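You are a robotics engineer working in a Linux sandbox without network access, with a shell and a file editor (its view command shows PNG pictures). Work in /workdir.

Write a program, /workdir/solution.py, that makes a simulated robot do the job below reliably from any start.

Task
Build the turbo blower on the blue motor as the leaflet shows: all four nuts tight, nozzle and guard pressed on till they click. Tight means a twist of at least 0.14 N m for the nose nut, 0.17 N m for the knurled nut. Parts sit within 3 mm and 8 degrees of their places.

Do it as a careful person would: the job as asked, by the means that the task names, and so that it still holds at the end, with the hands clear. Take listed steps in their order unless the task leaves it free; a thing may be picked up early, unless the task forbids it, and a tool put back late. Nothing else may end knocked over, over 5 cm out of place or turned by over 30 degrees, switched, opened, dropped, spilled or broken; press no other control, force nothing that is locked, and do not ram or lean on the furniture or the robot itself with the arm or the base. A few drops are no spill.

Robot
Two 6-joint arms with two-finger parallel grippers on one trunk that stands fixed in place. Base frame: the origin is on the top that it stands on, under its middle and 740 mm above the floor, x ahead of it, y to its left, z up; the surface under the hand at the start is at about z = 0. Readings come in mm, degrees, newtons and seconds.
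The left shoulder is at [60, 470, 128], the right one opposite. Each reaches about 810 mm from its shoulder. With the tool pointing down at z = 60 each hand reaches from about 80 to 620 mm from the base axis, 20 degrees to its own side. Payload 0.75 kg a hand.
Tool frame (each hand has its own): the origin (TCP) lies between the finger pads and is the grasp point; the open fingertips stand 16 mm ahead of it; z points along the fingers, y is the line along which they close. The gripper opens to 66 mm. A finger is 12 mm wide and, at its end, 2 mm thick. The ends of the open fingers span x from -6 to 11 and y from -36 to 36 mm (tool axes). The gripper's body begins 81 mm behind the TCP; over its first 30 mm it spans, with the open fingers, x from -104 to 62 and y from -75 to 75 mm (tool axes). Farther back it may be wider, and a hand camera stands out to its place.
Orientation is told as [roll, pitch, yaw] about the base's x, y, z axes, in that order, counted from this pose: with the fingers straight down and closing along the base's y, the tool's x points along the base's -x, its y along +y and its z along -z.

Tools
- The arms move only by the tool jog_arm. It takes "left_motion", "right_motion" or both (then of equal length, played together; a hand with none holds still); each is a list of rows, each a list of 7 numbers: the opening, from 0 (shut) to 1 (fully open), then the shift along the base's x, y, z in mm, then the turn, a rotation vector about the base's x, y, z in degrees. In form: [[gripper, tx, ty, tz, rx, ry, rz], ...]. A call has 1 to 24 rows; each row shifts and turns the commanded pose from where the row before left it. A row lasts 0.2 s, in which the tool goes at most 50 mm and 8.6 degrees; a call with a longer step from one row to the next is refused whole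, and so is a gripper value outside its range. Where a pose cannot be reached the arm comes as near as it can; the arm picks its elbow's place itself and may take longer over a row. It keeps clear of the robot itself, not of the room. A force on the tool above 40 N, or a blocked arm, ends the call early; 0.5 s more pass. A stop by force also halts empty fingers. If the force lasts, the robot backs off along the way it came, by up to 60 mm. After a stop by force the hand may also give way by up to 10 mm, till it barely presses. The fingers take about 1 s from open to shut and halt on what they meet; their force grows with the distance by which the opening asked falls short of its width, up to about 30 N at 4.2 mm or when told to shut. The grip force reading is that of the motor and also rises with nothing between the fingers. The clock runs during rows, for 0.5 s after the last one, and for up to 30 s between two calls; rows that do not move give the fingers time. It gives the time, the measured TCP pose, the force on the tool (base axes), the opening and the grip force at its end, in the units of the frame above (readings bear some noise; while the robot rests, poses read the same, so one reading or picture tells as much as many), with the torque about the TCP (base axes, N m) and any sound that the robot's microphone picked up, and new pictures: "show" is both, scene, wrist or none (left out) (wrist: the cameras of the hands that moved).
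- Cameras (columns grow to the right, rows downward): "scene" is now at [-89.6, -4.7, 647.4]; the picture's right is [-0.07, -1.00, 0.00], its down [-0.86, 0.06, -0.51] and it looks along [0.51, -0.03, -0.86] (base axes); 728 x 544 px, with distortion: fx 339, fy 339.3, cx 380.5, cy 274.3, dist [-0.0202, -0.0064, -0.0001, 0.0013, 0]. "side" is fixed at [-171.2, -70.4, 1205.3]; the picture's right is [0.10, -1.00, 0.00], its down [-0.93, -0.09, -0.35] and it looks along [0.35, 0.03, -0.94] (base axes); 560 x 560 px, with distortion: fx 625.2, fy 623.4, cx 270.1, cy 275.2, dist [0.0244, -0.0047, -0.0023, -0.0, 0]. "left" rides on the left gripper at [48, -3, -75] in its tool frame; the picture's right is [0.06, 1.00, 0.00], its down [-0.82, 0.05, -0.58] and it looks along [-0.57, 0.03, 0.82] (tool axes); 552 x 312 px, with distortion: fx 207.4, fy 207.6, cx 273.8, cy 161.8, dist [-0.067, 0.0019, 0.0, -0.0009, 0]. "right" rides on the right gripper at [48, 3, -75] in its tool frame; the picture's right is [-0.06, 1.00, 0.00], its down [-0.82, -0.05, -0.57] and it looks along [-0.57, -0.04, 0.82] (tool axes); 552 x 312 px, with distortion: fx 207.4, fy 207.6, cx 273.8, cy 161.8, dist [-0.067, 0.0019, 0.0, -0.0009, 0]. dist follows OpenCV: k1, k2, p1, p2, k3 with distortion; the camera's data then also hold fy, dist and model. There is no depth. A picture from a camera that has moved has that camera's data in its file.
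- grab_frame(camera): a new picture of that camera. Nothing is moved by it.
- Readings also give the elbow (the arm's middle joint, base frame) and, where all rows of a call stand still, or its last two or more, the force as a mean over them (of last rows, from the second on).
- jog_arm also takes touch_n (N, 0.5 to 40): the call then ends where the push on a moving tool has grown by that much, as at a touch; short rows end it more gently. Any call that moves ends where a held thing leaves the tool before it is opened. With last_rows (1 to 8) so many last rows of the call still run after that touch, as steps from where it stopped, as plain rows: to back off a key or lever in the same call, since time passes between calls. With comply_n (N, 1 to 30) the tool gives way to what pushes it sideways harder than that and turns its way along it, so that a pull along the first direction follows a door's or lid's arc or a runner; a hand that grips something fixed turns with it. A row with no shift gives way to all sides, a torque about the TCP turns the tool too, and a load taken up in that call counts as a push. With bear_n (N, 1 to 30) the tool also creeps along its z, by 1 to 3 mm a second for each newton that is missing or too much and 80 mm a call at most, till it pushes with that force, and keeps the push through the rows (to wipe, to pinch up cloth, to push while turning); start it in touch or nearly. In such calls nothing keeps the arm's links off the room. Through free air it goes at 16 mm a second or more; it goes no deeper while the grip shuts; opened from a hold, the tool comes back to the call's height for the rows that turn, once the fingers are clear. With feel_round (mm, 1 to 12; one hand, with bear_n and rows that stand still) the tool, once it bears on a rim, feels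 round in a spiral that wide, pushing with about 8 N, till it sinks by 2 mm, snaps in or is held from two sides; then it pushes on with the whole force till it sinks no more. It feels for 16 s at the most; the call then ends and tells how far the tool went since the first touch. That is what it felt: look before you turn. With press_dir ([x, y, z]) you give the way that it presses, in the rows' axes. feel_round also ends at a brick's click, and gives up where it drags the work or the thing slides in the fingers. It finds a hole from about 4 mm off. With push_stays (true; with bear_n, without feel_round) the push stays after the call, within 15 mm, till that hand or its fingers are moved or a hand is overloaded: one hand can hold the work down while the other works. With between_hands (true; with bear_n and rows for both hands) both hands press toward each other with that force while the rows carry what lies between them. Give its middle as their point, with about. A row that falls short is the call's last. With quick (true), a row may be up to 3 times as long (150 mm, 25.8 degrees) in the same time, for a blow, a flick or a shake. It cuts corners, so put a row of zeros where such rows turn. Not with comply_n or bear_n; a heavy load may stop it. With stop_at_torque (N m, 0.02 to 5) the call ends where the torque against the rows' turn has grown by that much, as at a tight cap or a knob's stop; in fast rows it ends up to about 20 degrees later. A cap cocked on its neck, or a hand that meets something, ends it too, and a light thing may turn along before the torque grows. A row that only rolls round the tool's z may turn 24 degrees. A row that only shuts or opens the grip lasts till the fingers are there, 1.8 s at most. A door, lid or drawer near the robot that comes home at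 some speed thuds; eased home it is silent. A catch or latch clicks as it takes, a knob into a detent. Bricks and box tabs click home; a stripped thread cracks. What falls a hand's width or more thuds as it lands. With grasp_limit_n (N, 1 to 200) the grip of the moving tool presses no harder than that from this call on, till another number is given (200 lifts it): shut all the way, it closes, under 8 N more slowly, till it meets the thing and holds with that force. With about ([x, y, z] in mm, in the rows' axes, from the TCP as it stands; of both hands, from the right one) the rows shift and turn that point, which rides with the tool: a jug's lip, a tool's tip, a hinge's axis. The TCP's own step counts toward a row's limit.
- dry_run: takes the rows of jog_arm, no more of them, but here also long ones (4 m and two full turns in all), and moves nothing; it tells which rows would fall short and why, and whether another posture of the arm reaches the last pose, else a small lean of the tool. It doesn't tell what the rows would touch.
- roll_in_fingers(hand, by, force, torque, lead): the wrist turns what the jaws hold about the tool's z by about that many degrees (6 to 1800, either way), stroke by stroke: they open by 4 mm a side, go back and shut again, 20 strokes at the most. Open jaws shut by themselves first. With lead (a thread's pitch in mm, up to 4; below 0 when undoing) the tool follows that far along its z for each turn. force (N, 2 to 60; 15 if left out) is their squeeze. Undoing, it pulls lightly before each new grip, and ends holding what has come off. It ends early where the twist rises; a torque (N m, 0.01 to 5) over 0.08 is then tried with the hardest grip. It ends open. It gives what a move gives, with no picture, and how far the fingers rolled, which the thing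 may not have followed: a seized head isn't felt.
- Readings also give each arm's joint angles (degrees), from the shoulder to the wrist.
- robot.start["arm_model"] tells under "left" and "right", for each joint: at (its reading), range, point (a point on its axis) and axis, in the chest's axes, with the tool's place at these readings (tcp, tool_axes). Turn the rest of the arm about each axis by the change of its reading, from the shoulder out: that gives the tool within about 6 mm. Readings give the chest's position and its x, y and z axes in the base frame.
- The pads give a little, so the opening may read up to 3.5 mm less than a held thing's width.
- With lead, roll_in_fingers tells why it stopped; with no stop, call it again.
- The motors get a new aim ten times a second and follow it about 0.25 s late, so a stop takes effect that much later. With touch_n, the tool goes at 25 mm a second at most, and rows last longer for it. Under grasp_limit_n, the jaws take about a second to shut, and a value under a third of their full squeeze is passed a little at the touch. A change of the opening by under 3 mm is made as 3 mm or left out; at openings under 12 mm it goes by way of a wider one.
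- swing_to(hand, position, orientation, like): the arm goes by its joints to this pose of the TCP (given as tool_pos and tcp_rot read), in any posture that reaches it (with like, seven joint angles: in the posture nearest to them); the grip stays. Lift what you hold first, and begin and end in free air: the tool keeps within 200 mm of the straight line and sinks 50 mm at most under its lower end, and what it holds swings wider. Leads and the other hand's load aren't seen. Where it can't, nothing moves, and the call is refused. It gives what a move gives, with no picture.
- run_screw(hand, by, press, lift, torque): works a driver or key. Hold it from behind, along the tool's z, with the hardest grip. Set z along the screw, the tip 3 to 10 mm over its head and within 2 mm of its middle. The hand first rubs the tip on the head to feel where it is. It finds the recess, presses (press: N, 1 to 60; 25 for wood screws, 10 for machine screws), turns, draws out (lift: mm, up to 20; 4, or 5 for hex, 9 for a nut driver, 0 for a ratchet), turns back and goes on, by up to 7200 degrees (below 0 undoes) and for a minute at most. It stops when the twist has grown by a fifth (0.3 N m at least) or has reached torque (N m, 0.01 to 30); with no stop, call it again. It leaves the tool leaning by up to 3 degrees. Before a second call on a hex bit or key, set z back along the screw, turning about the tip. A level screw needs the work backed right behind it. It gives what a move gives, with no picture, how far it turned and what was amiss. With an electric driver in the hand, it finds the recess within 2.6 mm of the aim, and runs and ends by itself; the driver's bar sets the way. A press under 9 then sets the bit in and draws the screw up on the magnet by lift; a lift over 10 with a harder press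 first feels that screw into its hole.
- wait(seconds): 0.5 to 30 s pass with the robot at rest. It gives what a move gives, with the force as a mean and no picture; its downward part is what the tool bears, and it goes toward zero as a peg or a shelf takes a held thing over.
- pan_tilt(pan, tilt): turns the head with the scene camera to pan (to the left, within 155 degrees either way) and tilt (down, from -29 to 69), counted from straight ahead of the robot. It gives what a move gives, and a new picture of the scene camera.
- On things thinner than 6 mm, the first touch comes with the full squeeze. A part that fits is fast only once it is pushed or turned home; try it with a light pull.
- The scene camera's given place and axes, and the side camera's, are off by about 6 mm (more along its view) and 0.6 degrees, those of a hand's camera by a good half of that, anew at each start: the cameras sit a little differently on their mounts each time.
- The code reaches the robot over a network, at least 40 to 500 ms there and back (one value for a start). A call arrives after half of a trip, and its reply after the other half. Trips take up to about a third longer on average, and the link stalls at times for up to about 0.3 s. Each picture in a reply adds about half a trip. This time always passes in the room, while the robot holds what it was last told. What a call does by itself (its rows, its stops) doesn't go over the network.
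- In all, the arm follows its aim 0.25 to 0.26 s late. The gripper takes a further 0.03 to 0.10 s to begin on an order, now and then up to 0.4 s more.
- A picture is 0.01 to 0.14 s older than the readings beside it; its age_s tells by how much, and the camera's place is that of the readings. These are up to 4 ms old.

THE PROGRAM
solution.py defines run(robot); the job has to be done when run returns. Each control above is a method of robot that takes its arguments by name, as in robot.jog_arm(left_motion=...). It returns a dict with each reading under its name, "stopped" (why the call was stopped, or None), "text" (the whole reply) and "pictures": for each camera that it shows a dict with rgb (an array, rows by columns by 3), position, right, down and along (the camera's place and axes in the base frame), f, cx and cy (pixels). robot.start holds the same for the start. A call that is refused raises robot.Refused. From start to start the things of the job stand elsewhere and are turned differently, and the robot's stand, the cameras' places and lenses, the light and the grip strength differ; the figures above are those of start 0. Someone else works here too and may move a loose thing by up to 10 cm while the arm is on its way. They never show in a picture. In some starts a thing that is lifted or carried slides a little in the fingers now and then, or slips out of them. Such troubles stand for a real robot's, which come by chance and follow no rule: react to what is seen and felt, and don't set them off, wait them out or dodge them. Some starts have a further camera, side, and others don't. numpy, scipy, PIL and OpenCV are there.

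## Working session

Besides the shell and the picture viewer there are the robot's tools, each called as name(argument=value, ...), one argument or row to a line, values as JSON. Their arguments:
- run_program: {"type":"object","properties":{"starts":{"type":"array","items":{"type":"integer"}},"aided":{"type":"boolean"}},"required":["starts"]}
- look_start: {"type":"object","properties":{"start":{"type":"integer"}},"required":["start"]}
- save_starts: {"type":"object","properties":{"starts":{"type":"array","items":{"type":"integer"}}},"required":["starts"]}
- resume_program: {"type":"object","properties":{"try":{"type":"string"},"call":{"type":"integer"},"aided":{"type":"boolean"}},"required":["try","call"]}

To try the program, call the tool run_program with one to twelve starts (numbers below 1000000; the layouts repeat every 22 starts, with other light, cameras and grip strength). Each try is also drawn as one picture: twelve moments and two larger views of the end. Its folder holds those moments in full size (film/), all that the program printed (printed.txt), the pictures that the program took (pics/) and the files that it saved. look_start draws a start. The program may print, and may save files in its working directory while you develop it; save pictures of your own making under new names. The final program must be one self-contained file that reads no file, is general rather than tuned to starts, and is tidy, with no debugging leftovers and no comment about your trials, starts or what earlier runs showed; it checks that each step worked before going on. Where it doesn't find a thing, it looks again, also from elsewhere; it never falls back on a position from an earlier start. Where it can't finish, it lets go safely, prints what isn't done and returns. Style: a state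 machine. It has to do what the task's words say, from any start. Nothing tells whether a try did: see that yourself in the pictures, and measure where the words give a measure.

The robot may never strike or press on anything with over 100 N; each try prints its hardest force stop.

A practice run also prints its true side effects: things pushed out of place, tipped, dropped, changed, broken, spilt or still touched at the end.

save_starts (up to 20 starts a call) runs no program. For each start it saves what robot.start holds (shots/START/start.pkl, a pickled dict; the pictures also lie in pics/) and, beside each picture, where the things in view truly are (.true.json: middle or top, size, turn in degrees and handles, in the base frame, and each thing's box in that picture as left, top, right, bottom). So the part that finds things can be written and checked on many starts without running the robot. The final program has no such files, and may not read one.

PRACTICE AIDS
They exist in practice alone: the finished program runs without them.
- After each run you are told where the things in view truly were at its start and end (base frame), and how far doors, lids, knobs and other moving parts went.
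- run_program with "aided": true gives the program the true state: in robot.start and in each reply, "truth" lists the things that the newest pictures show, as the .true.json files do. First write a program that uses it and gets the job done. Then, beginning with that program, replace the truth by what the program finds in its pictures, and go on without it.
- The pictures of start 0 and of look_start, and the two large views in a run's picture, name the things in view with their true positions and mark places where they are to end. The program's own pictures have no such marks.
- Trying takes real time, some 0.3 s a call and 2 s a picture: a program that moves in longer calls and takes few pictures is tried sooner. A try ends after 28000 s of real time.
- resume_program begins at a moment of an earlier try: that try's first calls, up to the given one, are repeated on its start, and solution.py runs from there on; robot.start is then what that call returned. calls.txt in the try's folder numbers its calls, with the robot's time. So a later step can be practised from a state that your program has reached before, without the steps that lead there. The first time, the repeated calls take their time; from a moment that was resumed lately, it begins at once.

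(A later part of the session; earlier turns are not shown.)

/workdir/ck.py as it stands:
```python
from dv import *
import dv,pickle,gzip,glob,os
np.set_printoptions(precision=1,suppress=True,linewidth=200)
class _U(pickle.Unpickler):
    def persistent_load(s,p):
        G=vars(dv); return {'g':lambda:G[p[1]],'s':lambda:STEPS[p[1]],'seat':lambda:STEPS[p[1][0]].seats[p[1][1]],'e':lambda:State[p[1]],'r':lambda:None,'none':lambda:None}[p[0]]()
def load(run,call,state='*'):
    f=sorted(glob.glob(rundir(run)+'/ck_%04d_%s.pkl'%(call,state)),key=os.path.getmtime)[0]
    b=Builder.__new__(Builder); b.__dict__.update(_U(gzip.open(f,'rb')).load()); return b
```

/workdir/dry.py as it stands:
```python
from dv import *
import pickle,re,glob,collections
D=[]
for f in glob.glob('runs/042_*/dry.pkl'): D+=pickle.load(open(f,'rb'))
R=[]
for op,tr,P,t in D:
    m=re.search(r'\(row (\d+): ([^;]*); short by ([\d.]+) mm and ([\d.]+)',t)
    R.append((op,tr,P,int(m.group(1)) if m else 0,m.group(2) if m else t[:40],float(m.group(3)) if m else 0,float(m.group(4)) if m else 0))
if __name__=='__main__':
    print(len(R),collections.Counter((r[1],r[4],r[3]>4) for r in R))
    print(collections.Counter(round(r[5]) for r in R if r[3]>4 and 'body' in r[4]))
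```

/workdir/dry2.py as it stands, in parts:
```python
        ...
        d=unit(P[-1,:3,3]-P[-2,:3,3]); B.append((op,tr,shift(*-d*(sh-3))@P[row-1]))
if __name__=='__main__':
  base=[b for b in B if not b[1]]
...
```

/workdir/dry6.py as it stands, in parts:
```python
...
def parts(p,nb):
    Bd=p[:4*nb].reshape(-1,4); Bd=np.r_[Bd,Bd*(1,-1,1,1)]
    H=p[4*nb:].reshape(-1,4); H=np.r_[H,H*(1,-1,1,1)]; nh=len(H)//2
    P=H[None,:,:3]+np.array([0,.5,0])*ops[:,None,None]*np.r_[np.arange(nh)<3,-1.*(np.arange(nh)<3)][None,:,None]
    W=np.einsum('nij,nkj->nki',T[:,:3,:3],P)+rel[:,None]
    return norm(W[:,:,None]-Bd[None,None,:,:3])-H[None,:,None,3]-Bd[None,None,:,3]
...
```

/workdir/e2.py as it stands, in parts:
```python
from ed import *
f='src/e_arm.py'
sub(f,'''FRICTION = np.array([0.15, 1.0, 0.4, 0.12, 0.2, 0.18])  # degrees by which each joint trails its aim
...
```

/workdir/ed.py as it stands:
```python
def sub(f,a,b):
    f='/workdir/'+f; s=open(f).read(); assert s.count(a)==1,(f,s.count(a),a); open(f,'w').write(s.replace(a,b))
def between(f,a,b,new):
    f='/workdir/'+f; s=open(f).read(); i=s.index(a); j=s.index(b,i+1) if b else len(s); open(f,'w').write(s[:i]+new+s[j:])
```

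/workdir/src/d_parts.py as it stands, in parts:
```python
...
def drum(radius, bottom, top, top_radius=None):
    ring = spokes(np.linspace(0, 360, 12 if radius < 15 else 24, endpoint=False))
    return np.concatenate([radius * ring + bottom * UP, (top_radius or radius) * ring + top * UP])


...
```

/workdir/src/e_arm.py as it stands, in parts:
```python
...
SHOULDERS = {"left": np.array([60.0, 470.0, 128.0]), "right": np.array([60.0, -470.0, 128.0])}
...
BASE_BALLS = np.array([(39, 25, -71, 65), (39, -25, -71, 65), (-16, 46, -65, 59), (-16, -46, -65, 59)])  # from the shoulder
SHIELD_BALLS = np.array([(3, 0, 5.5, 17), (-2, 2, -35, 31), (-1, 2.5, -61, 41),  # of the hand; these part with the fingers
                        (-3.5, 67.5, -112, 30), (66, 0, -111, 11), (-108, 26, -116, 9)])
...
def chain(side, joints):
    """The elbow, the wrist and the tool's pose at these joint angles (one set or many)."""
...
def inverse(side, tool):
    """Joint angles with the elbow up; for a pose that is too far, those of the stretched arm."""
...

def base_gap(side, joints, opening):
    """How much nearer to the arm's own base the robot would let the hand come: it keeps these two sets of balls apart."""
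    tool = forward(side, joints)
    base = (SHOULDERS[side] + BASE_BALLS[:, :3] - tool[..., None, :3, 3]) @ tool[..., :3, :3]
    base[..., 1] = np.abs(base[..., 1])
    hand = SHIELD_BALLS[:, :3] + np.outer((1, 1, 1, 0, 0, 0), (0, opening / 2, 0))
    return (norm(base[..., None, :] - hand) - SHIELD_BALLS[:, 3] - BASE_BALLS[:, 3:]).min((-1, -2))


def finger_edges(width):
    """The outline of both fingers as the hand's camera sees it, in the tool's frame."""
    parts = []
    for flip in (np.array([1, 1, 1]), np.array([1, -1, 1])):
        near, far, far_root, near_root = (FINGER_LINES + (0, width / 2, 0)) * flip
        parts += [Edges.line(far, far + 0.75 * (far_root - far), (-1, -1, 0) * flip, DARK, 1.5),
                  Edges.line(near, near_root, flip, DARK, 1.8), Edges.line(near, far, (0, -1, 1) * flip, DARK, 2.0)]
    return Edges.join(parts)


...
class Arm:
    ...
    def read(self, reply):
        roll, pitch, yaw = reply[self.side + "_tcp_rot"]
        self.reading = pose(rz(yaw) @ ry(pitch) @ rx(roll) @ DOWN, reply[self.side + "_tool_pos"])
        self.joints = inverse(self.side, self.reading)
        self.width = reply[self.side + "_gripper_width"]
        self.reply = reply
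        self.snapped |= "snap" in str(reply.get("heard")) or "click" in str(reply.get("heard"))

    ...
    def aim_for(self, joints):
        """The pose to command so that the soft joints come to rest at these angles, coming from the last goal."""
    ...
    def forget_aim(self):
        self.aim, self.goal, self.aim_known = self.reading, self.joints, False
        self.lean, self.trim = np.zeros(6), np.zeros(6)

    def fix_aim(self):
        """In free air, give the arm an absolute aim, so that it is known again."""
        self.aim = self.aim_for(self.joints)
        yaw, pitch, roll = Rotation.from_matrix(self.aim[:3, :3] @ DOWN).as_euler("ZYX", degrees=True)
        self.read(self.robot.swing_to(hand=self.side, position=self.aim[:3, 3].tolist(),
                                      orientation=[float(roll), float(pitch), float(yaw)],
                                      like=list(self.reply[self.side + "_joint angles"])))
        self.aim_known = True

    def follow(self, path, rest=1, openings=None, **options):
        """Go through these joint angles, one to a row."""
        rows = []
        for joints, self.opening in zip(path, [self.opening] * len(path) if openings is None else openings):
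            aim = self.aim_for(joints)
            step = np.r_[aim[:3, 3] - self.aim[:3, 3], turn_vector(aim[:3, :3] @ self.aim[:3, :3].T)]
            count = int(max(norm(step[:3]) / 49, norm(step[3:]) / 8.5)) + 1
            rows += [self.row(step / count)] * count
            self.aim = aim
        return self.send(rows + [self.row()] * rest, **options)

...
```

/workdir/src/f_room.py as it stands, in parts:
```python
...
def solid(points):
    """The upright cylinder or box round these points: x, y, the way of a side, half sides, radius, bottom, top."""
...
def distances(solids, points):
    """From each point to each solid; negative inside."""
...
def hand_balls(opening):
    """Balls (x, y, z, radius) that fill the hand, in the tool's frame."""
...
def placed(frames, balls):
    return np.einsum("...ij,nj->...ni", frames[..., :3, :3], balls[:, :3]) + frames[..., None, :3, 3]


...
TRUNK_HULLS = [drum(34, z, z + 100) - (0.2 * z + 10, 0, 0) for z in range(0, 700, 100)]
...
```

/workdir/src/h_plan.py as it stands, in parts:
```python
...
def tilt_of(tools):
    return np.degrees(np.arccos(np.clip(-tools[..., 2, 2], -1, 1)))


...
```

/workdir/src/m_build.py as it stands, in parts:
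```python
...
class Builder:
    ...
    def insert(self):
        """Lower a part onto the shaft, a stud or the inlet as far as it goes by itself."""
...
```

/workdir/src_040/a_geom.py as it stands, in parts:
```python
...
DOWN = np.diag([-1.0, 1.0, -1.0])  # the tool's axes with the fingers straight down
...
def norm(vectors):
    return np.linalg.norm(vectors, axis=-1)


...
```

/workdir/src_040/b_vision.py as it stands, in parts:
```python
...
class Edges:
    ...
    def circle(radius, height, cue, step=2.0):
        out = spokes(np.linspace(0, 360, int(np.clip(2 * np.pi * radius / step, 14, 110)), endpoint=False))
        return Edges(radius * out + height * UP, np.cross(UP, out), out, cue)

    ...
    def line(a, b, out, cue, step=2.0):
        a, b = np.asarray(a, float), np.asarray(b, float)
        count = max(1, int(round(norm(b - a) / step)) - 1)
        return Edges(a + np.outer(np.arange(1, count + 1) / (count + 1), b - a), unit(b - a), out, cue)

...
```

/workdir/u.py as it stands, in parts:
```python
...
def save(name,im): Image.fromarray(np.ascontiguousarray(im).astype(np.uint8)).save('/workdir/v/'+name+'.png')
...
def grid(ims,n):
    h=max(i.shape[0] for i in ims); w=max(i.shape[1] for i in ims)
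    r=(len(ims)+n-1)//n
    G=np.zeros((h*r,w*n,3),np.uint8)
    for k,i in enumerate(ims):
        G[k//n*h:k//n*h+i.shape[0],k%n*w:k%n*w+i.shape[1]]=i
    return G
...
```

```bash
cd /workdir && cat > dry8.py <<'EOF'
from dry2 import *
from scipy.optimize import least_squares as LS
np.set_printoptions(precision=0)
tr=[b for b in B if b[1]]
T=np.array([b[2] for b in tr]); ops=np.array([b[0] for b in tr])
def hb(T,ops,side='left'):
    H=np.r_[SHIELD_BALLS,SHIELD_BALLS*(1,-1,1,1)]
    P=H[None,:,:3]+np.array([0,.5,0])*ops[:,None,None]*np.array([1,1,1,0,0,0,-1,-1,-1,0,0,0])[None,:,None]
    W=np.einsum('nij,nkj->nki',T[:,:3,:3],P)+T[:,None,:3,3]
    e,w,t=chain(side,inverse(side,T))
    return W,H[:,3],e,w
W,r,e,w=hb(T,ops)
if __name__=='__main__':
  # plot: for each sample the nearest shield ball to the z axis, radius vs height
  im=np.full((500,600,3),255,np.uint8)
  for rr in range(0,200,20): cv2.line(im,(rr*3,0),(rr*3,499),(220,220,220)); cv2.putText(im,str(rr),(rr*3,12),0,.35,(0,0,0))
  for z in range(0,380,40): cv2.line(im,(0,int(490-z*1.3)),(599,int(490-z*1.3)),(220,220,220)); cv2.putText(im,str(z),(0,int(490-z*1.3)),0,.35,(0,0,0))
  d=norm(W[...,:2])-r
  for k in range(len(T)):
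    i=d[k].argmin(); cv2.circle(im,(int(d[k,i]*3),int(490-W[k,i,2]*1.3)),2,[(255,0,0),(0,160,0),(0,0,255),(0,0,0),(200,0,200),(0,180,180)][i%6],-1)
  im2=np.full((500,600,3),255,np.uint8)
  for k in range(len(T)):
    i=d[k].argmin(); p=W[k,i,:2]*d[k,i]/norm(W[k,i,:2]); cv2.circle(im2,(int(300-p[1]*3),int(400-p[0]*3)),2,(255,0,0) if W[k,i,2]<60 else (0,160,0) if W[k,i,2]<130 else (0,0,255),-1)
  cv2.circle(im2,(300,400),4,(0,0,0),1)
  save('a',grid([im,im2],2))
EOF
python dry8.py; grep -n "626" -A3 runs/047_start47/calls.txt | head -20
```

```text
250:250 626.2 s jog_arm
251-251 627.6 s jog_arm
252-252 627.9 s grab_frame
253-253 634.9 s jog_arm
--
626:626 1490.5 s jog_arm
```

View /workdir/v/a.png

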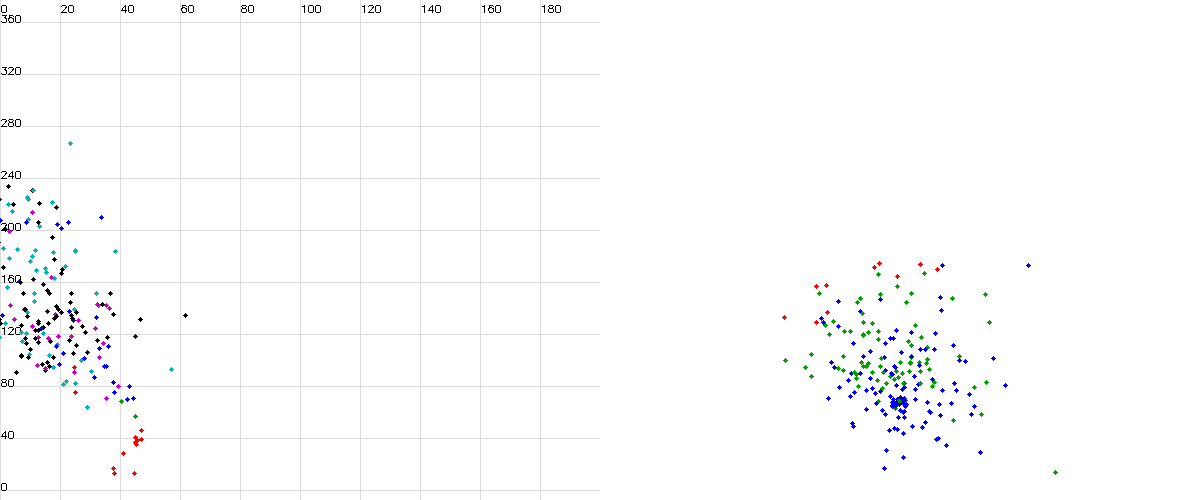

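```bash
cd /workdir && cat > dry9.py <<'EOF'
from dry8 import *
from ck import *
np.set_printoptions(precision=1)
def model(p,W,r,e,w,T):
    nb=(len(p)-8)//3
    Bd=p[8:].reshape(-1,3); C=np.c_[Bd[:,0],0*Bd[:,0],Bd[:,1]]
    # extra: hand axis balls at z=-130,-165,-200, forearm at fractions
    X=np.stack([T[:,:3,3]+T[:,:3,2]*z for z in (-135,-165,-200)]+[w+(e-w)*f for f in (0.1,0.2,0.35,0.5,0.7)],1)
    P=np.concatenate([W,X],1); R=np.r_[r,p[:8]]
    return norm(P[:,:,None]-C)-R[None,:,None]-Bd[:,2]
for B0 in ([(0,10,50),(0,60,35),(-10,110,35),(-20,160,35),(-30,210,35),(-40,260,35),(-50,310,35)],[(0,20,50),(0,90,45),(-20,160,45),(-40,240,45),(-50,320,45)],[(0,20,50),(0,100,45),(-30,200,45),(-50,320,45)]):
    p0=np.r_[[35.]*8,np.ravel(B0)]
    f=lambda p:np.r_[model(p,W,r,e,w,T).min((1,2)),0.03*(p-p0)]
    res=LS(f,p0,loss='soft_l1',f_scale=2,max_nfev=100); E=model(res.x,W,r,e,w,T); ee=E.min((1,2))
    print(res.x[:8],np.bincount(E.min(2).argmin(1),minlength=20)); print(np.c_[res.x[8:].reshape(-1,3),np.bincount(E.min(1).argmin(1),minlength=len(B0))]); print(np.percentile(ee,[0,1,5,25,50,75,95,99,100]))
b=load('47_47',626,'RECOVER'); a=b.arm; print(a.side,a.joints,a.reading)
Tq=a.reading[None]; Wq,_,eq,wq=hb(Tq,np.array([36.]),a.side); print(Wq.round(),eq,wq); print(model(res.x,Wq,r,eq,wq,Tq).min((0,2)))
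print(a.reply['text'][:600])
EOF
python dry9.py
```

```text
[40.6 19.3 25.6 20.1 39.8 18.7 62.  35. ] [17 14 13 23 15 21 12 13 18 27  0 23  1  0  4  0  7  0  6  0]
[[  5.4  38.7  40.9  78. ]
 [-10.6  65.   35.   21. ]
 [ -5.6 111.1  18.1  40. ]
 [-38.4 156.8  27.8  45. ]
 [-82.2 194.4 -46.8   0. ]
 [-31.5 241.7   8.4  23. ]
 [-62.  280.1  24.2   7. ]]
[-21.7 -16.9  -9.4  -2.9  -0.    2.5  10.8  17.7  20.4]
[35.  46.6 21.3 35.  54.2 51.  35.  35. ] [16 14 13 24 15 21 10 13 22 27  0 22  0  4  0  0  8  5  0  0]
[[  0.6  39.8  44.5  91. ]
 [ -7.5 105.6  21.7  47. ]
 [-13.  157.4   6.5  24. ]
 [-47.5 181.9  26.7  36. ]
 [-59.7 262.   18.4  16. ]]
[-17.3 -15.5  -9.6  -3.4   0.2   2.6  11.3  15.4  19.8]
[35.  31.8 19.8 31.9 25.1 57.9 35.  35. ] [15 11 16 22 13 23  9 11 32 23  0 24  0  1  0  4  0 10  0  0]
[[-14.8  44.9  56.9 135. ]
 [-29.7  71.3 -10.7   0. ]
 [-48.1 160.   36.   61. ]
 [-94.8 277.   54.9  18. ]]
[-24.5 -19.2 -12.2  -4.6   0.2   4.4  14.   18.2  24.9]
right [ 97.5  17.7 121.8 -71.   37.6 -64.1] [[  0.6   0.6   0.5 119.7]
 [  0.5  -0.8   0.4 -42.4]
 [  0.7  -0.   -0.7  21.6]
 [  0.    0.    0.    1. ]]
[[[ 136.  -52.   20.]
  [ 113.  -74.   46.]
  [ 100.  -85.   65.]
  [ 102. -145.  101.]
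  [  99.  -60.  148.]
  [  15. -163.   33.]
  [ 113.  -25.   20.]
  [  87.  -43.   46.]
  [  74.  -54.   66.]
  [  16.  -41.  101.]
  [  99.  -60.  148.]
  [ -19. -123.   33.]]] [[  40.6 -322.9  395.6]] [[  15.1 -129.6  167.7]]
[ 87.6  59.8  46.8 107.6  96.8 100.5  58.6  23.2   8.1 -10.7  96.8  58.   49.7  69.1  88.6  97.6 128.1 119.4 167.5 208.5]
time_s: 1490.5
left_tool_pos: [284.7, 469.0, 291.2]
left_tcp_rot: [0.0, 0.4, 2.3]
left_contact_force: [-1.0, -0.5, -0.5]
left_torque: [0.0, 0.0, 0.01]
left_gripper_width: 66.1
left_grip_force: 0.2
left_joint angles: [0.3, -23.8, 0.0, 101.4, 0.0, 102.8, 2.5]
left_elbow: [-7.1, 470.0, 427.2]
right_tool_pos: [119.7, -42.4, 21.6]
right_tcp_rot: [-0.2, 43.0, -140.5]
right_contact_force: [0.1, 9.3, -3.5]
right_torque: [0.06, 0.34, 0.24]
right_gripper_width: 36.0
right_grip_force: 0.0
right_joint angles: [97.5, 17.7, 0.0, 121.7, -71.0, 37.6, -64.2]
right_elbow: [40.9, -323.2, 395.8]
right hand out of
```

```bash
cd /workdir && cat > dry10.py <<'EOF'
from dry8 import *
np.set_printoptions(precision=1)
rng=np.random.default_rng(0)
def model(p,W,r,e,w,T):
    Bd=p[4:].reshape(-1,4)
    X=np.stack([T[:,:3,3]+T[:,:3,2]*z for z in (-135,-200)]+[w+(e-w)*f for f in (0.15,0.4)],1)
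    P=np.concatenate([W,X],1); R=np.r_[r,p[:4]]
    return norm(P[:,:,None]-Bd[:,:3])-R[None,:,None]-Bd[:,3]
best=None
for it in range(30):
    nb=rng.integers(4,9); zs=np.linspace(20,rng.uniform(220,320),nb)
    B0=np.c_[-0.2*zs+rng.normal(0,8,nb),rng.normal(0,10,nb),zs+rng.normal(0,8,nb),rng.uniform(20,45,nb)]
    p0=np.r_[[35.]*4,np.ravel(B0)]
    f=lambda p:np.r_[model(p,W,r,e,w,T).min((1,2)),0.03*(p-p0)]
    res=LS(f,p0,loss='soft_l1',f_scale=2,max_nfev=40)
    if best is None or res.cost<best.cost: best=res
E=model(best.x,W,r,e,w,T); ee=E.min((1,2))
print(best.x[:4],np.bincount(E.min(2).argmin(1),minlength=16)); print(np.c_[best.x[4:].reshape(-1,4),np.bincount(E.min(1).argmin(1),minlength=len(best.x)//4-1)]); print(np.percentile(ee,[0,1,5,25,50,75,95,99,100]))
EOF
time python dry10.py
```

```text
[35.  18.3 45.5 51. ] [20 12 13 23 18 23 12  9 15 30  0 23  0  0 10  6]
[[  6.    1.7  37.1  40.1  74. ]
 [-41.4  -4.6  61.6  24.1   0. ]
 [-20.2   5.3  91.6  35.5  56. ]
 [-29.6  -1.9 131.1  26.3  26. ]
 [-34.8   2.1 170.7  18.4  27. ]
 [-53.3 -13.2 203.1  15.1   5. ]
 [-33.5  10.2 234.8   5.6  15. ]
 [-44.7 -10.4 271.3   8.1  11. ]]
[-19.  -16.4  -8.7  -2.4   0.1   2.4   8.8  15.5  20.5]
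real	0m23.236s
user	0m19.563s
sys	0m3.838s
```

```bash
cd /workdir && cat > dry11.py <<'EOF'
from dry8 import *
np.set_printoptions(precision=1)
TB=np.array([(4,0,37,47),(-20,0,92,46),(-30,0,135,40),(-38,0,180,34),(-48,0,235,30)])
g=(norm(W[:,:,None]-TB[:,:3])-r[None,:,None]-TB[:,3]).min((1,2))
sol=np.array([solid(h) for h in [drum(56,0,30)]+TRUNK_HULLS])
g2=np.array([ (distances(sol,placed(t,hand_balls(o))).min(-1)-hand_balls(o)[:,3]).min() for t,o in zip(T,ops)])
print(np.percentile(g,[0,5,25,50,75,90,95,99,100])); m=np.minimum(g,g2); print(np.percentile(m,[0,5,25,50,75,90,95,99,100]))
for k in np.argsort(-m)[:10]: print(T[k][:3,3].round(),'tilt %.0f'%tilt_of(T[k]),round(g[k]),round(g2[k]),'wrist',w[k].round(),'elbow',e[k].round())
EOF
python dry11.py
```

```text
[-32.8 -22.2 -14.4  -8.4  -3.8  -0.1   5.8  12.5  34.9]
[-32.8 -24.9 -16.  -10.6  -4.9  -2.2   0.8  11.4  34.9]
[  61. -136.   25.] tilt 16 35 41 wrist [  12. -112.  217.] elbow [ 37. 186. 239.]
[ 123. -113.   25.] tilt 32 19 37 wrist [  16. -116.  194.] elbow [ 38. 181. 226.]
[  90. -147.   70.] tilt 29 11 36 wrist [  6. -97. 245.] elbow [ 34. 200. 270.]
[ 96. -82.  17.] tilt 23 11 29 wrist [ 18. -89. 201.] elbow [ 40. 201. 273.]
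[  83. -121.   70.] tilt 27 8 22 wrist [  5. -76. 248.] elbow [ 35. 218. 300.]
[ 65. -73.  40.] tilt 35 8 7 wrist [ 97.  36. 204.] elbow [ 76. 285. 371.]
[ 104. -135.   40.] tilt 30 5 24 wrist [   7. -119.  213.] elbow [ 34. 180. 221.]
[ 64. -44.  25.] tilt 26 6 3 wrist [105.  32. 205.] elbow [ 79. 282. 369.]
[ 115. -121.   25.] tilt 35 6 3 wrist [ 25. -52. 189.] elbow [ 43. 223. 308.]
[  28. -106.   40.] tilt 35 10 2 wrist [119. -38. 204.] elbow [ 87. 236. 323.]
```

```bash
cd /workdir && cp -r src src_047 && python - <<'EOF'
from ed import *
f='src/e_arm.py'
sub(f,"SHIELD_BALLS = np.array([(3,","TRUNK_BALLS = np.array([(4, 0, 37, 47), (-20, 0, 92, 46), (-30, 0, 135, 40), (-38, 0, 180, 34), (-48, 0, 235, 30)])\nSHIELD_BALLS = np.array([(3,")
between(f,"def base_gap(","def finger_edges",'''def body_gap(side, joints, opening):
    """How much nearer to the arm's base or the trunk the robot would let hand and forearm come: it keeps such balls apart."""
    elbow, wrist, tool = chain(side, joints)
    balls = np.concatenate([BASE_BALLS + (*SHOULDERS[side], 0), TRUNK_BALLS])
    body = (balls[:, :3] - tool[..., None, :3, 3]) @ tool[..., :3, :3]
    body[..., 1] = np.abs(body[..., 1])
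    hand = SHIELD_BALLS[:, :3] + np.outer((1, 1, 1, 0, 0, 0), (0, opening / 2, 0))
    forearm = wrist[..., None, :] + (elbow - wrist)[..., None, :] * np.array([[0], [0.2], [0.4]])
    return np.minimum((norm(body[..., None, :] - hand) - SHIELD_BALLS[:, 3] - balls[:, 3:]).min((-1, -2)),
                      (norm(forearm[..., None, :] - TRUNK_BALLS[:, :3]) - TRUNK_BALLS[:, 3]).min((-1, -2)) - 36)


''')
between(f,"    def fix_aim(self):","    def follow(",'''    def fix_aim(self):
        """In free air, give the arm an absolute aim, so that it is known again; close to its body the robot may refuse that."""
        self.aim = self.aim_for(self.joints)
        yaw, pitch, roll = Rotation.from_matrix(self.aim[:3, :3] @ DOWN).as_euler("ZYX", degrees=True)
        try:
            self.read(self.robot.swing_to(hand=self.side, position=self.aim[:3, 3].tolist(),
                                          orientation=[float(roll), float(pitch), float(yaw)],
                                          like=list(self.reply[self.side + "_joint angles"])))
            self.aim_known = True
        except self.robot.Refused:
            self.forget_aim()

''')
EOF
sed -i 's/base_gap/body_gap/g' src/*.py *.py; grep -n "body_gap" src/*.py | cut -c1-150; cat ed.py; python - <<'EOF'
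import sys; sys.path.insert(0,'/workdir')
from ck import *
b=load('47_47',626,'RECOVER'); print(b.arm.reply['text'][590:1100])
EOF
```

```text
src/e_arm.py:56:def body_gap(side, joints, opening):
src/e_arm.py:141:        room = np.concatenate([room, body_gap(self.side, joints, opening)[..., None]], -1)
src/f_room.py:158:                      body_gap(arm.side, path, opening)], 0)
src/m_build.py:75:        room = np.minimum(gaps(solids, arm.tool_at(path), hand_balls(opening)), body_gap(arm.side, path, opening))
def sub(f,a,b):
    f='/workdir/'+f; s=open(f).read(); assert s.count(a)==1,(f,s.count(a),a); open(f,'w').write(s.replace(a,b))
def between(f,a,b,new):
    f='/workdir/'+f; s=open(f).read(); i=s.index(a); j=s.index(b,i+1) if b else len(s); open(f,'w').write(s[:i]+new+s[j:])
and out of reach, approached as far as the arm can: row 1 (row 1: the arm would meet the robot's body; short by 13.0 mm and 1.0 degrees)
right joints allow a turn about the tool's z of: [0.0, -10.0]
chest position: [-0.2, 0.1, 128.0]
chest axes: [[1.0, 0.0, 0.0], [0.0, 1.0, 0.0], [0.0, 0.0, 1.0]]
head pan, tilt: [0.1, 59.0]
```

```bash
cd /workdir && cat src/j_find.py
```

```text
# ---------------------------------------------------------------- finding the loose parts by their paint and outline

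LIKENESS = {  # for a part of each paint, how much a pixel of each paint speaks for it
    Paint.SILVER: (-0.7, -0.12, 1, 0.6, -0.5, -0.3, -0.2, -0.5),
    Paint.BLACK: (-0.8, -0.12, 0.1, 1, -0.5, -0.5, -0.5, -0.5),
    Paint.RED: (-1, -0.12, -0.2, -0.2, 1, 0.3, -0.5, -0.5),
    Paint.ORANGE: (-1, -0.12, -0.2, 0.1, 0.3, 1, 0.3, -0.5),
    Paint.BRASS: (-1, -0.12, 0.5, 0.3, -0.5, 0.1, 1, 0.5),
    Paint.YELLOW: (-0.3, -0.12, -0.3, 0, -0.5, 0.2, 0.7, 1)}
GREYS = (Paint.SILVER, Paint.BLACK)
BORDER = 5


def silhouette(view, kind, frame):
    """How much of each pixel a part covers, in a piece of the picture with a border; and that piece's first pixel."""
    mirrors_the_bench = kind is SLEEVE and frame[2, 2] > 0.9
    outlines = [view.pixels(carry(frame, hull)) for hull in ([drum(7.6, 14, 14.6)] if mirrors_the_bench else kind.hulls)]
    corner = np.floor(np.concatenate(outlines).min(0)).astype(int) - BORDER
    size = np.ceil(np.concatenate(outlines).max(0)).astype(int) - corner + BORDER + 1
    fine = np.zeros(3 * size[::-1], np.float32)
    for outline in outlines:
        cv2.fillConvexPoly(fine, cv2.convexHull(np.rint(3 * (outline - corner) + 1).astype(np.int32)), 1)
    return cv2.resize(fine, tuple(size), interpolation=cv2.INTER_AREA), corner


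def window(paint, corner, shape):
    """A piece of a picture's paints; what lies outside the picture is hidden."""
    return cv2.warpAffine(paint, np.array([[1.0, 0, -corner[0]], [0, 1, -corner[1]]]), tuple(map(int, shape[::-1])),
                          flags=cv2.INTER_NEAREST, borderValue=int(Paint.HIDDEN))


def best_cover(view, paint, kind, frame, reach):
    """Shift a part by up to so many pixels till it best covers its own paint: the score and the pose."""
    mask, corner = silhouette(view, kind, frame)
    evidence = np.float32(LIKENESS[kind.paint])[window(paint, corner - reach, np.add(mask.shape, 2 * reach))]
    sums = cv2.matchTemplate(evidence, mask, cv2.TM_CCORR)
    offset = np.argwhere(sums >= sums.max() - 0.01)
    offset = offset[len(offset) // 2][::-1] - reach
    middle = carry(frame, kind.middle)
    return sums.max(), shift(*view.on_level(view.pixels(middle) + offset, middle[2])[0] - middle) @ frame


def covers(view, paint, kind, rest, pixel, reach, level):
    """A part that rests in one way near a pixel, at all its turns: scores and poses, the best first."""
    spot = view.on_level(pixel, level + carry(kind.resting(rest), kind.middle)[2])[0]
    yaws = range(0, 360, 360 if kind.round and rest is not LYING else 15)
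    odds = 1 if rest is UPRIGHT or kind is NOSE_NUT else 0.95 if rest is not LYING or view.scale(spot) > 1.3 else 0.7
    guesses = [best_cover(view, paint, kind, shift(z=level) @ kind.resting(rz(yaw) @ rest, *spot[:2]), reach) for yaw in yaws]
    guesses = [best_cover(view, paint, kind, frame, 4) for _, frame in sorted(guesses, key=lambda guess: -guess[0])[:6]]
    return sorted([(odds * score, frame) for score, frame in guesses], key=lambda guess: -guess[0])


def best_part(view, paint, kinds, blob, level):
    """The part that best explains a blob of pixels."""
    centre, half = blob.mean(0), np.ptp(blob, axis=0).max() / 2
    best, most = None, 0
    for kind, rest in [(kind, rest) for kind in kinds for rest in kind.rests[:2]]:
        size = kind.radius * view.scale(view.on_level(centre, level + kind.height / 2)[0])
        if 0.06 * size ** 2 < len(blob) < 25 * size ** 2 and size < 260:
            reach = int(np.clip(half - size, 0, 90) + 0.8 * size + 2)
            score, frame = covers(view, paint, kind, rest, centre, reach, level)[0]
            if score > most:
                best, most = Thing(kind, frame, level), score
    return best


class Looks:
    """What a picture has of a thing: the share of it in sight, how well its paint fills that, the share of bare bench
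    in it and around it, and the contrast there."""

    def __init__(self, view, paint, thing):
        mask, corner = silhouette(view, thing.kind, thing.pose)
        piece = window(paint, corner, mask.shape)
        near, far = (cv2.dilate(mask, np.ones((2 * by + 1,) * 2)) > 0.5 * mask.max() for by in (1, BORDER - 1))
        seen = mask * (piece != Paint.HIDDEN)
        self.shown = seen.sum() / mask.sum()
        self.fill = (np.take(LIKENESS[thing.kind.paint], piece) * seen).sum() / (seen.sum() + 1e-6)
        self.bare = mask[piece == Paint.BENCH].sum() / mask.sum()
        self.apart = np.mean(piece[far & ~near] == Paint.BENCH)
        light = window(view.colour[..., 1], corner, mask.shape)[near & (piece != Paint.HIDDEN)]
        self.contrast = np.ptp(np.log(np.percentile(light, (4, 96)) + 0.03)) if light.size else 0.0
        if thing.kind.paint in GREYS:
            self.credible = self.shown > 0.55 and self.apart > 0.55 and self.fill > 0.35 and self.contrast > 0.4
            self.credible &= np.mean(piece[mask > 0.5] >= Paint.RED) < 0.15
        else:
            self.credible = self.shown > 0.25 and self.apart > 0.2 and self.fill > 0.55


def sight_parts(view, paint, level=0.0):
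    """The parts that rest on a level, from a picture's paints in which all that is not loose is hidden."""
    paint, blobs, things = paint.copy(), [], []
    for own in LIKENESS:
        count, labels, stats, centres = cv2.connectedComponentsWithStats((paint == own).astype(np.uint8))
        scales = view.scale(view.on_level(centres, level + 10))
        blobs += [(area, own, np.argwhere(labels == i)[:, ::-1]) for i, area in enumerate(stats[:, 4] / scales ** 2)
                  if i and stats[i, 4] > 5 and 35 < area < 40000 and scales[i] > 0.3]
    for _, own, blob in sorted(blobs, key=lambda entry: (entry[1] in GREYS and entry[0] < 900, -entry[0])):
        kinds = [kind for kind in KINDS if LIKENESS[kind.paint][own] >= 0.5 or {own, kind.paint} == set(GREYS)]
        least = max(5, 0.15 * len(blob))
        while len(blob := blob[paint[blob[:, 1], blob[:, 0]] == own]) > least:
            thing = best_part(view, paint, kinds, blob, level)
            looks = thing and Looks(view, paint, thing)
            if not thing or not looks.credible:
                break
            thing.clarity = view.scale(thing.middle) * looks.shown ** 2
            things.append(thing)
            paint[view.cover(thing.hulls, 2, onto=0 * view.covered) > 0] = Paint.HIDDEN
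    return things


def find_white(view, paint, length, depth, open_behind):
    """A white strip that lies roughly along y with the bench around it, or with none behind it: a score and its pose."""
    step, rim = 2.5, 16
    places = np.stack(np.meshgrid(np.arange(150, 720, step), np.arange(-400, 700, step), 6.0, indexing="ij"), -1)[:, :, 0]
    laid = cv2.remap(paint, view.pixels(places).astype(np.float32), None, cv2.INTER_NEAREST, borderValue=int(Paint.HIDDEN))
    rows, columns = int(0.3 * length / step), int((length / 2 + 2 * rim) / step)
    evidence = np.pad(np.float32((-1, 0, 1, 0, 0, 0, 0, 0))[laid], [(rows, rows), (columns, columns)])
    local = step * np.moveaxis(np.mgrid[-rows:rows + 1, -columns:columns + 1], 0, -1)
    finds = []
    for yaw in np.arange(-24.0, 25):
        x, y = np.moveaxis(local @ rz(yaw)[:2, :2], -1, 0)
        inside = (np.abs(x) < depth / 2) & (np.abs(y) < length / 2)
        near = (x > -depth / 2 - rim) & (x < depth / 2 + rim * (not open_behind)) & (np.abs(y) < length / 2 + rim)
        sums = cv2.matchTemplate(evidence, np.float32(2 * inside - 1) * near, cv2.TM_CCORR) / near.sum()
        finds.append((sums.max(), pose(rz(yaw), places[np.unravel_index(sums.argmax(), sums.shape)] * (1, 1, 0))))
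    return max(finds, key=lambda find: find[0])


def doubt_of(thing):
    """How many mm off a thing's place may be."""
    return 7 + min(3 / (thing.clarity + 1e-6), 12) + 0.1 * thing.kind.radius


def bench_paints(room, view):
    """A picture's paints with all hidden that cannot be a loose part on the bench."""
    paint = paints(view.colour)
    rows, columns = paint.shape
    x, y, _ = view.on_level(np.mgrid[2:columns:4, 2:rows:4].T.reshape(-1, 2), 15).T
    beyond = ((x < -72) | (x > 680) | (np.abs(y) > 640)).reshape(len(range(2, rows, 4)), -1)
    hidden = cv2.resize(beyond.astype(np.uint8), (columns, rows), interpolation=cv2.INTER_NEAREST) | view.covered
    hidden = view.cover(room.screens(), 2, onto=hidden)
    behind = view.cover(room.fixtures(), 2, onto=hidden)
    paint[(hidden > 0) | ((behind > 0) & (paint < Paint.RED))] = Paint.HIDDEN
    return paint


def plate_paints(room, view):
    """The same for the motor's plate, whose grey counts as the ground."""
    paint = paints(view.colour)
    paint[paint < Paint.RED] = Paint.BENCH
    over = view.cover([carry(room.motor, drum(PLATE_RADIUS - 2, 0, 12))], 0, onto=0 * view.covered)
    paint[(over == 0) | (view.cover([hull for thing in room.built for hull in thing.hulls], 4) > 0)] = Paint.HIDDEN
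    return paint


def level_paints(room, view, level):
    return plate_paints(room, view) if level else bench_paints(room, view)


def furnish(room, view):
    """Find the leaflet and the rack in a picture from the head."""
    paint = paints(view.colour)
    paint[view.cover(ROBOT_HULLS + [carry(room.motor, hull) for hull in MOTOR_HULLS + SPIKE_HULLS], 1) > 0] = Paint.HIDDEN
    leaflet_score, strip = find_white(view, paint, 420, 30, True)
    room.leaflet = strip @ shift(-12)
    paint[view.cover([carry(room.leaflet, LEAFLET_HULL)], 2) > 0] = Paint.HIDDEN
    rack_score, room.rack = find_white(view, paint, 250, 50, False)
    return min(leaflet_score, rack_score) > 0.55


def renew(view, paint, old, new):
    """Take over a new sighting of a known part, but keep the way it lies unless the picture speaks against that."""
    score, frame = best_cover(view, paint, old.kind, old.pose, int((doubt_of(old) + doubt_of(new)) * view.scale(old.middle)))
    same = new.kind is old.kind and score > 0.97 * best_cover(view, paint, new.kind, new.pose, 1)[0]
    old.kind, old.pose, old.clarity = new.kind, frame if same else new.pose, new.clarity


def vanished(view, paint, thing):
    scale = view.scale(thing.middle)
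    if not (0.35 < scale < 4 and view.shows(view.pixels(thing.middle))):
        return False
    ghost = Thing(thing.kind, best_cover(view, paint, thing.kind, thing.pose, int(doubt_of(thing) * scale))[1])
    return Looks(view, paint, ghost).bare > (0.35 if thing.kind is CASING else 0.8)


def take_stock(room, view, level=0.0):
    """Bring the list of the loose parts on a level up to date from a picture; return its paints."""
    paint = level_paints(room, view, level)
    unmatched, fresh = [thing for thing in room.loose if thing.level == level], []
    for new in sorted(sight_parts(view, paint, level), key=lambda thing: -thing.kind.radius):
        alike = [old for old in unmatched if old.kind.paint is new.kind.paint and abs(old.kind.radius - new.kind.radius) < 3]
        old = min(alike, key=lambda old: norm(old.middle - new.middle), default=None)
        if old and norm(old.middle - new.middle) < max(doubt_of(old) + doubt_of(new), 1.4 * new.kind.radius):
            unmatched.remove(old)
            if new.clarity > 0.8 * old.clarity or norm(old.middle - new.middle) > doubt_of(new):
                renew(view, paint, old, new)
        elif new.clarity > 0.05:
            fresh.append(new)
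    room.loose = [thing for thing in room.loose if thing not in unmatched or not vanished(view, paint, thing)]
    for new in fresh:
        larger = [hull for old in room.loose if old.kind.radius > new.kind.radius + 3 and
                  (LIKENESS[old.kind.paint][new.kind.paint] >= 0.5 or {old.kind.paint, new.kind.paint} <= set(GREYS))
                  for hull in old.hulls]
        twin = any((old.kind.paint is new.kind.paint and norm(old.middle - new.middle) < 14)
                   or (old.clarity > new.clarity and clash(old, new)) for old in room.loose)
        if not twin and view.shows(view.pixels(new.middle), view.cover(larger, int(8 * view.scale(new.middle)), 0 * view.covered)):
            room.loose.append(new)
    return paint


def lookout(arms, room, points, worths, reaches, without=None, side=np.zeros(3)):
    """The arm and the tool's pose from which a hand's camera sees the most of these points, by their worth,
    and sees them from the given side or its opposite."""
    points = points[np.random.default_rng(0).choice(len(points), 100, p=worths / worths.sum())]
    solids, choices = room.solids(without), [Choice()]
    for arm in arms:
        tools = looking_at(arm, room.solids(), np.tile(points, (20, 1)), reaches, 1.5, 28)[:160]
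        if len(tools):
            cameras, lens = tools @ arm.mount, arm.first_view
            local = placed(np.linalg.inv(cameras), points)
            seen = lens.shows(lens.lens(local)) & (local[..., 2] > 40) & (norm(local) < 1.3 * reaches[1])
            seen = seen * np.clip(sight_gaps(solids, points, cameras[:, None, :3, 3]) / 6, 0, 1)
            aslant = np.minimum(np.abs(unit(cameras[:, :3, 3] - points.mean(0)) @ side), 0.62)
            costs = (arm.strain(tools) / 20 + (tilt_of(tools) / 200) ** 2 + remoteness(tools, arm.tool) / 4000
                     - seen.mean(1) - aslant)
            choices.append(Choice(costs.min(), arm, tools[costs.argmin()]))
    if min(choices).arm is None:
        raise Blocked("no hand can look there")
    return min(choices)
```

```bash
cd /workdir && cat src/k_look.py; sed -n 276,290p src/m_build.py
```

```text
# ---------------------------------------------------------------- a close look at one part

def turned_onto_lugs(view, kind, frame, covered):
    """The casing's pose turned about its axis till it meets the holes in its lugs, if they show; any other part's as it is."""
    if kind is not CASING:
        return frame
    edges = kind.shape.edges(carry(inv(frame), view.pose[:3, 3]))
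    holes = edges[(norm(edges.points[:, :2]) > 71) & (edges.cue == DARK)]
    frames = frame @ np.array([pose(rz(yaw)) for yaw in np.arange(-25, 25.1, 0.5)])
    scores = edge_scores(view, holes, frames, covered)
    return frames[scores.argmax()] if scores.max() > 0.48 else frame


def sharpen(view, kind, frame, doubt, covered=None):
    """Fit a part that rests on a level, within so many mm of a guess."""
    turning = not kind.round or abs(frame[2, 2]) < 0.9
    middle = shift(*carry(frame, kind.middle))
    starts = []
    for yaw in (-12, -6, 0, 6, 12) if turning else (0,):
        turned = middle @ pose(rz(yaw)) @ inv(middle) @ frame
        edges = kind.shape.edges(carry(inv(turned), view.pose[:3, 3]))
        frames = shifted(turned, grid_of(doubt, 1.0))
        scores = edge_scores(view, edges[::len(edges.points) // 70 + 1], frames, covered)
        starts.append((scores.max(), frames[scores.argmax()]))
    start = max(starts, key=lambda entry: entry[0])[1]
    spread = spread_about(shift(*carry(start, kind.middle)), start, (2, 2, 0.8, 0.3, 0.3, 6 if turning else 0.01))
    fit = fit_shape(view, kind.shape, start, spread, (4, 3, 2, 1.5, 1.5), covered)
    start = turned_onto_lugs(view, kind, fit.pose, covered)
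    return fit if start is fit.pose else fit_shape(view, kind.shape, start, spread, (2, 1.5, 1.5), covered)


def mottling(view, frame):
    """How uneven the light is on the upper end of a standing knurled nut: its head is flat, its foot has shiny rings."""
    ring = (spokes(range(0, 360, 10)) * np.linspace(5.6, 10, 6)[:, None, None]).reshape(-1, 3)
    pixels = view.pixels(carry(frame, ring + KNURLED_NUT.height * UP))
    light = np.log(cv2.remap(view.colour[..., 1], np.float32([pixels]), None, cv2.INTER_LINEAR)[0] + 0.03)
    x, y, _ = ring.T
    sheen = np.stack([x ** 0, x, y, x * x, x * y, y * y], 1)
    return np.percentile(np.abs(light - sheen @ np.linalg.lstsq(sheen, light, rcond=None)[0]), 80)


def examine(view, paint, thing, covered):
    """Of all that a thing may be, and all the ways it may lie, the kind and the fit that a close picture bears out best."""
    pixel, reach = view.pixels(thing.middle), int(doubt_of(thing) * view.scale(thing.middle))
    score, frame = best_cover(view, paint, thing.kind, thing.pose, reach)
    guesses = [(score * (1 if thing.kind is VANE else 1.08), thing.kind, frame)]
    for kind in (BEARING, KNURLED_NUT) if thing.kind.paint is Paint.BRASS else (thing.kind,):
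        for rest in kind.rests:
            score, frame = covers(view, paint, kind, rest, pixel, reach, thing.level)[0]
            guesses.append((score, kind, frame))
            if kind is VANE:
                middle = shift(*carry(frame, kind.middle))
                score, frame = best_cover(view, paint, kind, middle @ pose(rz(180)) @ inv(middle) @ frame, 6)
                guesses.append((score, kind, frame))
    most = max(score for score, _, _ in guesses)
    fits = [(score / most if most > 9 else 0, kind, sharpen(view, kind, frame, 3, covered)) for score, kind, frame in guesses]
    _, kind, fit = max(fits, key=lambda entry: entry[0] + entry[2].share)
    if kind is KNURLED_NUT and abs(fit.pose[2, 2]) > 0.9:
        upright, inverted = sorted((fit, sharpen(view, kind, fit.pose @ kind.flip, 2, covered)), key=lambda fit: -fit.pose[2, 2])
        fit = inverted if inverted.share + 1.5 * mottling(view, upright.pose) > upright.share + 0.02 else upright
    return kind, fit


def fit_displaced(view, shape, guess, axes, tight, loose, covered):
    """Fit a part that should be within the tight deviations (along and about these axes) but may be within the loose."""
    spread = spread_about(axes, guess, tight)
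    near = fit_shape(view, shape, guess, spread, (5, 4, 3, 2, 1.5, 1.5), covered)
    spread = spread_about(axes, guess, loose)
    steps = np.random.default_rng(0).uniform(-1.6, 1.6, (1500, 6)) * loose
    frames = np.tile(np.eye(4), (len(steps), 1, 1))
    frames[:, :3, :3], frames[:, :3, 3] = Rotation.from_rotvec(steps[:, 3:], degrees=True).as_matrix(), steps[:, :3]
    frames = axes @ frames @ inv(axes) @ guess
    edges = shape.edges(carry(inv(guess), view.pose[:3, 3]))
    scores = edge_scores(view, edges[::len(edges.points) // 70 + 1], frames, covered)
    far = max((fit_shape(view, shape, guess, spread, (5, 4, 3, 2, 1.5, 1.5), covered, start)
               for start in (near.pose, *frames[np.argsort(-scores)[:2]])), key=lambda fit: fit.share)
    best = far if near.share < 0.45 and far.share > near.share + 0.2 else near
    best.both = near, far
    return best


def in_hand(view, kind, hold):
    """Fit a part that the fingers hold; they hide nothing of what lies between them."""
    guess = view.tool @ hold
    covered = view.covered & ~view.cover([carry(guess, kind.hulls[0])], 3, onto=0 * view.covered)
    for _ in range(2):
        fit = fit_displaced(view, kind.shape, guess, view.tool @ shift(3, 0, 14), np.array([1, 0.5, 0.5, 0.7, 0.7, 2]),
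                            np.array([3, 0.6, 3.5, 1.2, 8, 3]), covered)
        guess = turned_onto_lugs(view, kind, fit.pose, covered)
        if remoteness(guess, fit.pose) < 1.2:
            break
    return fit


def on_motor(view, kind, seat):
    """Fit a part that was left in its seat, where one end of a vane may have stayed up."""
    if kind is not VANE:
        return fit_displaced(view, Seated(kind.shape, {BEARING: 14, SLEEVE: 8}.get(kind, 0)), seat, seat,
                             np.array([0.6, 0.6, 0.5, 0.6, 0.6, 1]), np.array([0.7, 0.7, 5, 1, 1, 1]), view.covered)
    middle = seat @ shift(*kind.middle)
    spread = spread_about(middle, seat, (1.5, 0.7, 2, 1.5, 8, 1.5))
    starts = [middle @ pose(ry(tilt), rise * UP) @ shift(*-kind.middle)
              for tilt, rise in ((0, 0), (8, 2), (-8, 2), (16, 4), (-16, 4), (0, SLOT_DEPTH))]
    fits = [fit_shape(view, SEATED_VANE_SHAPE, seat, spread, (4, 3, 2, 1.5, 1.5), start=start) for start in starts]
    return max(fits, key=lambda fit: fit.share + 0.1 * (fit is fits[0]))
        self.hold, self.width, self.gripped = inv(arm.tool) @ choice.part, choice.width, arm.width
        self.hold[1, 3] -= carry(self.hold, (kind.tips + 2) * UP)[1]
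        lifted = shift(z=5) @ arm.aimed
        arm.slide(lifted, 3, rest=0)
        view = arm.slide(lifted @ shift(z=5 - BACK_OFF), 8, look=True)
        if remoteness(self.hold, squared(kind, self.hold)) > 4:
            self.hold = max(self.hold, squared(kind, self.hold), key=lambda hold: in_hand(view, kind, hold).share)
        self.check_hold(view)
        thing.level, thing.failed_grips, self.misses, self.lost_at = 0.0, [], 0, None
        return State.CARRY

    def carry(self):
        """Bring the part over its seat, or over a free spot from which it can be taken in a better way."""
        choice = self.choice = self.planner(self.thing).put(self.arm, self.hold, self.width, self.misses < 2)
        outside = shift(z=18) @ choice.part if choice.seat is None else choice.part @ self.step.lead_in
```

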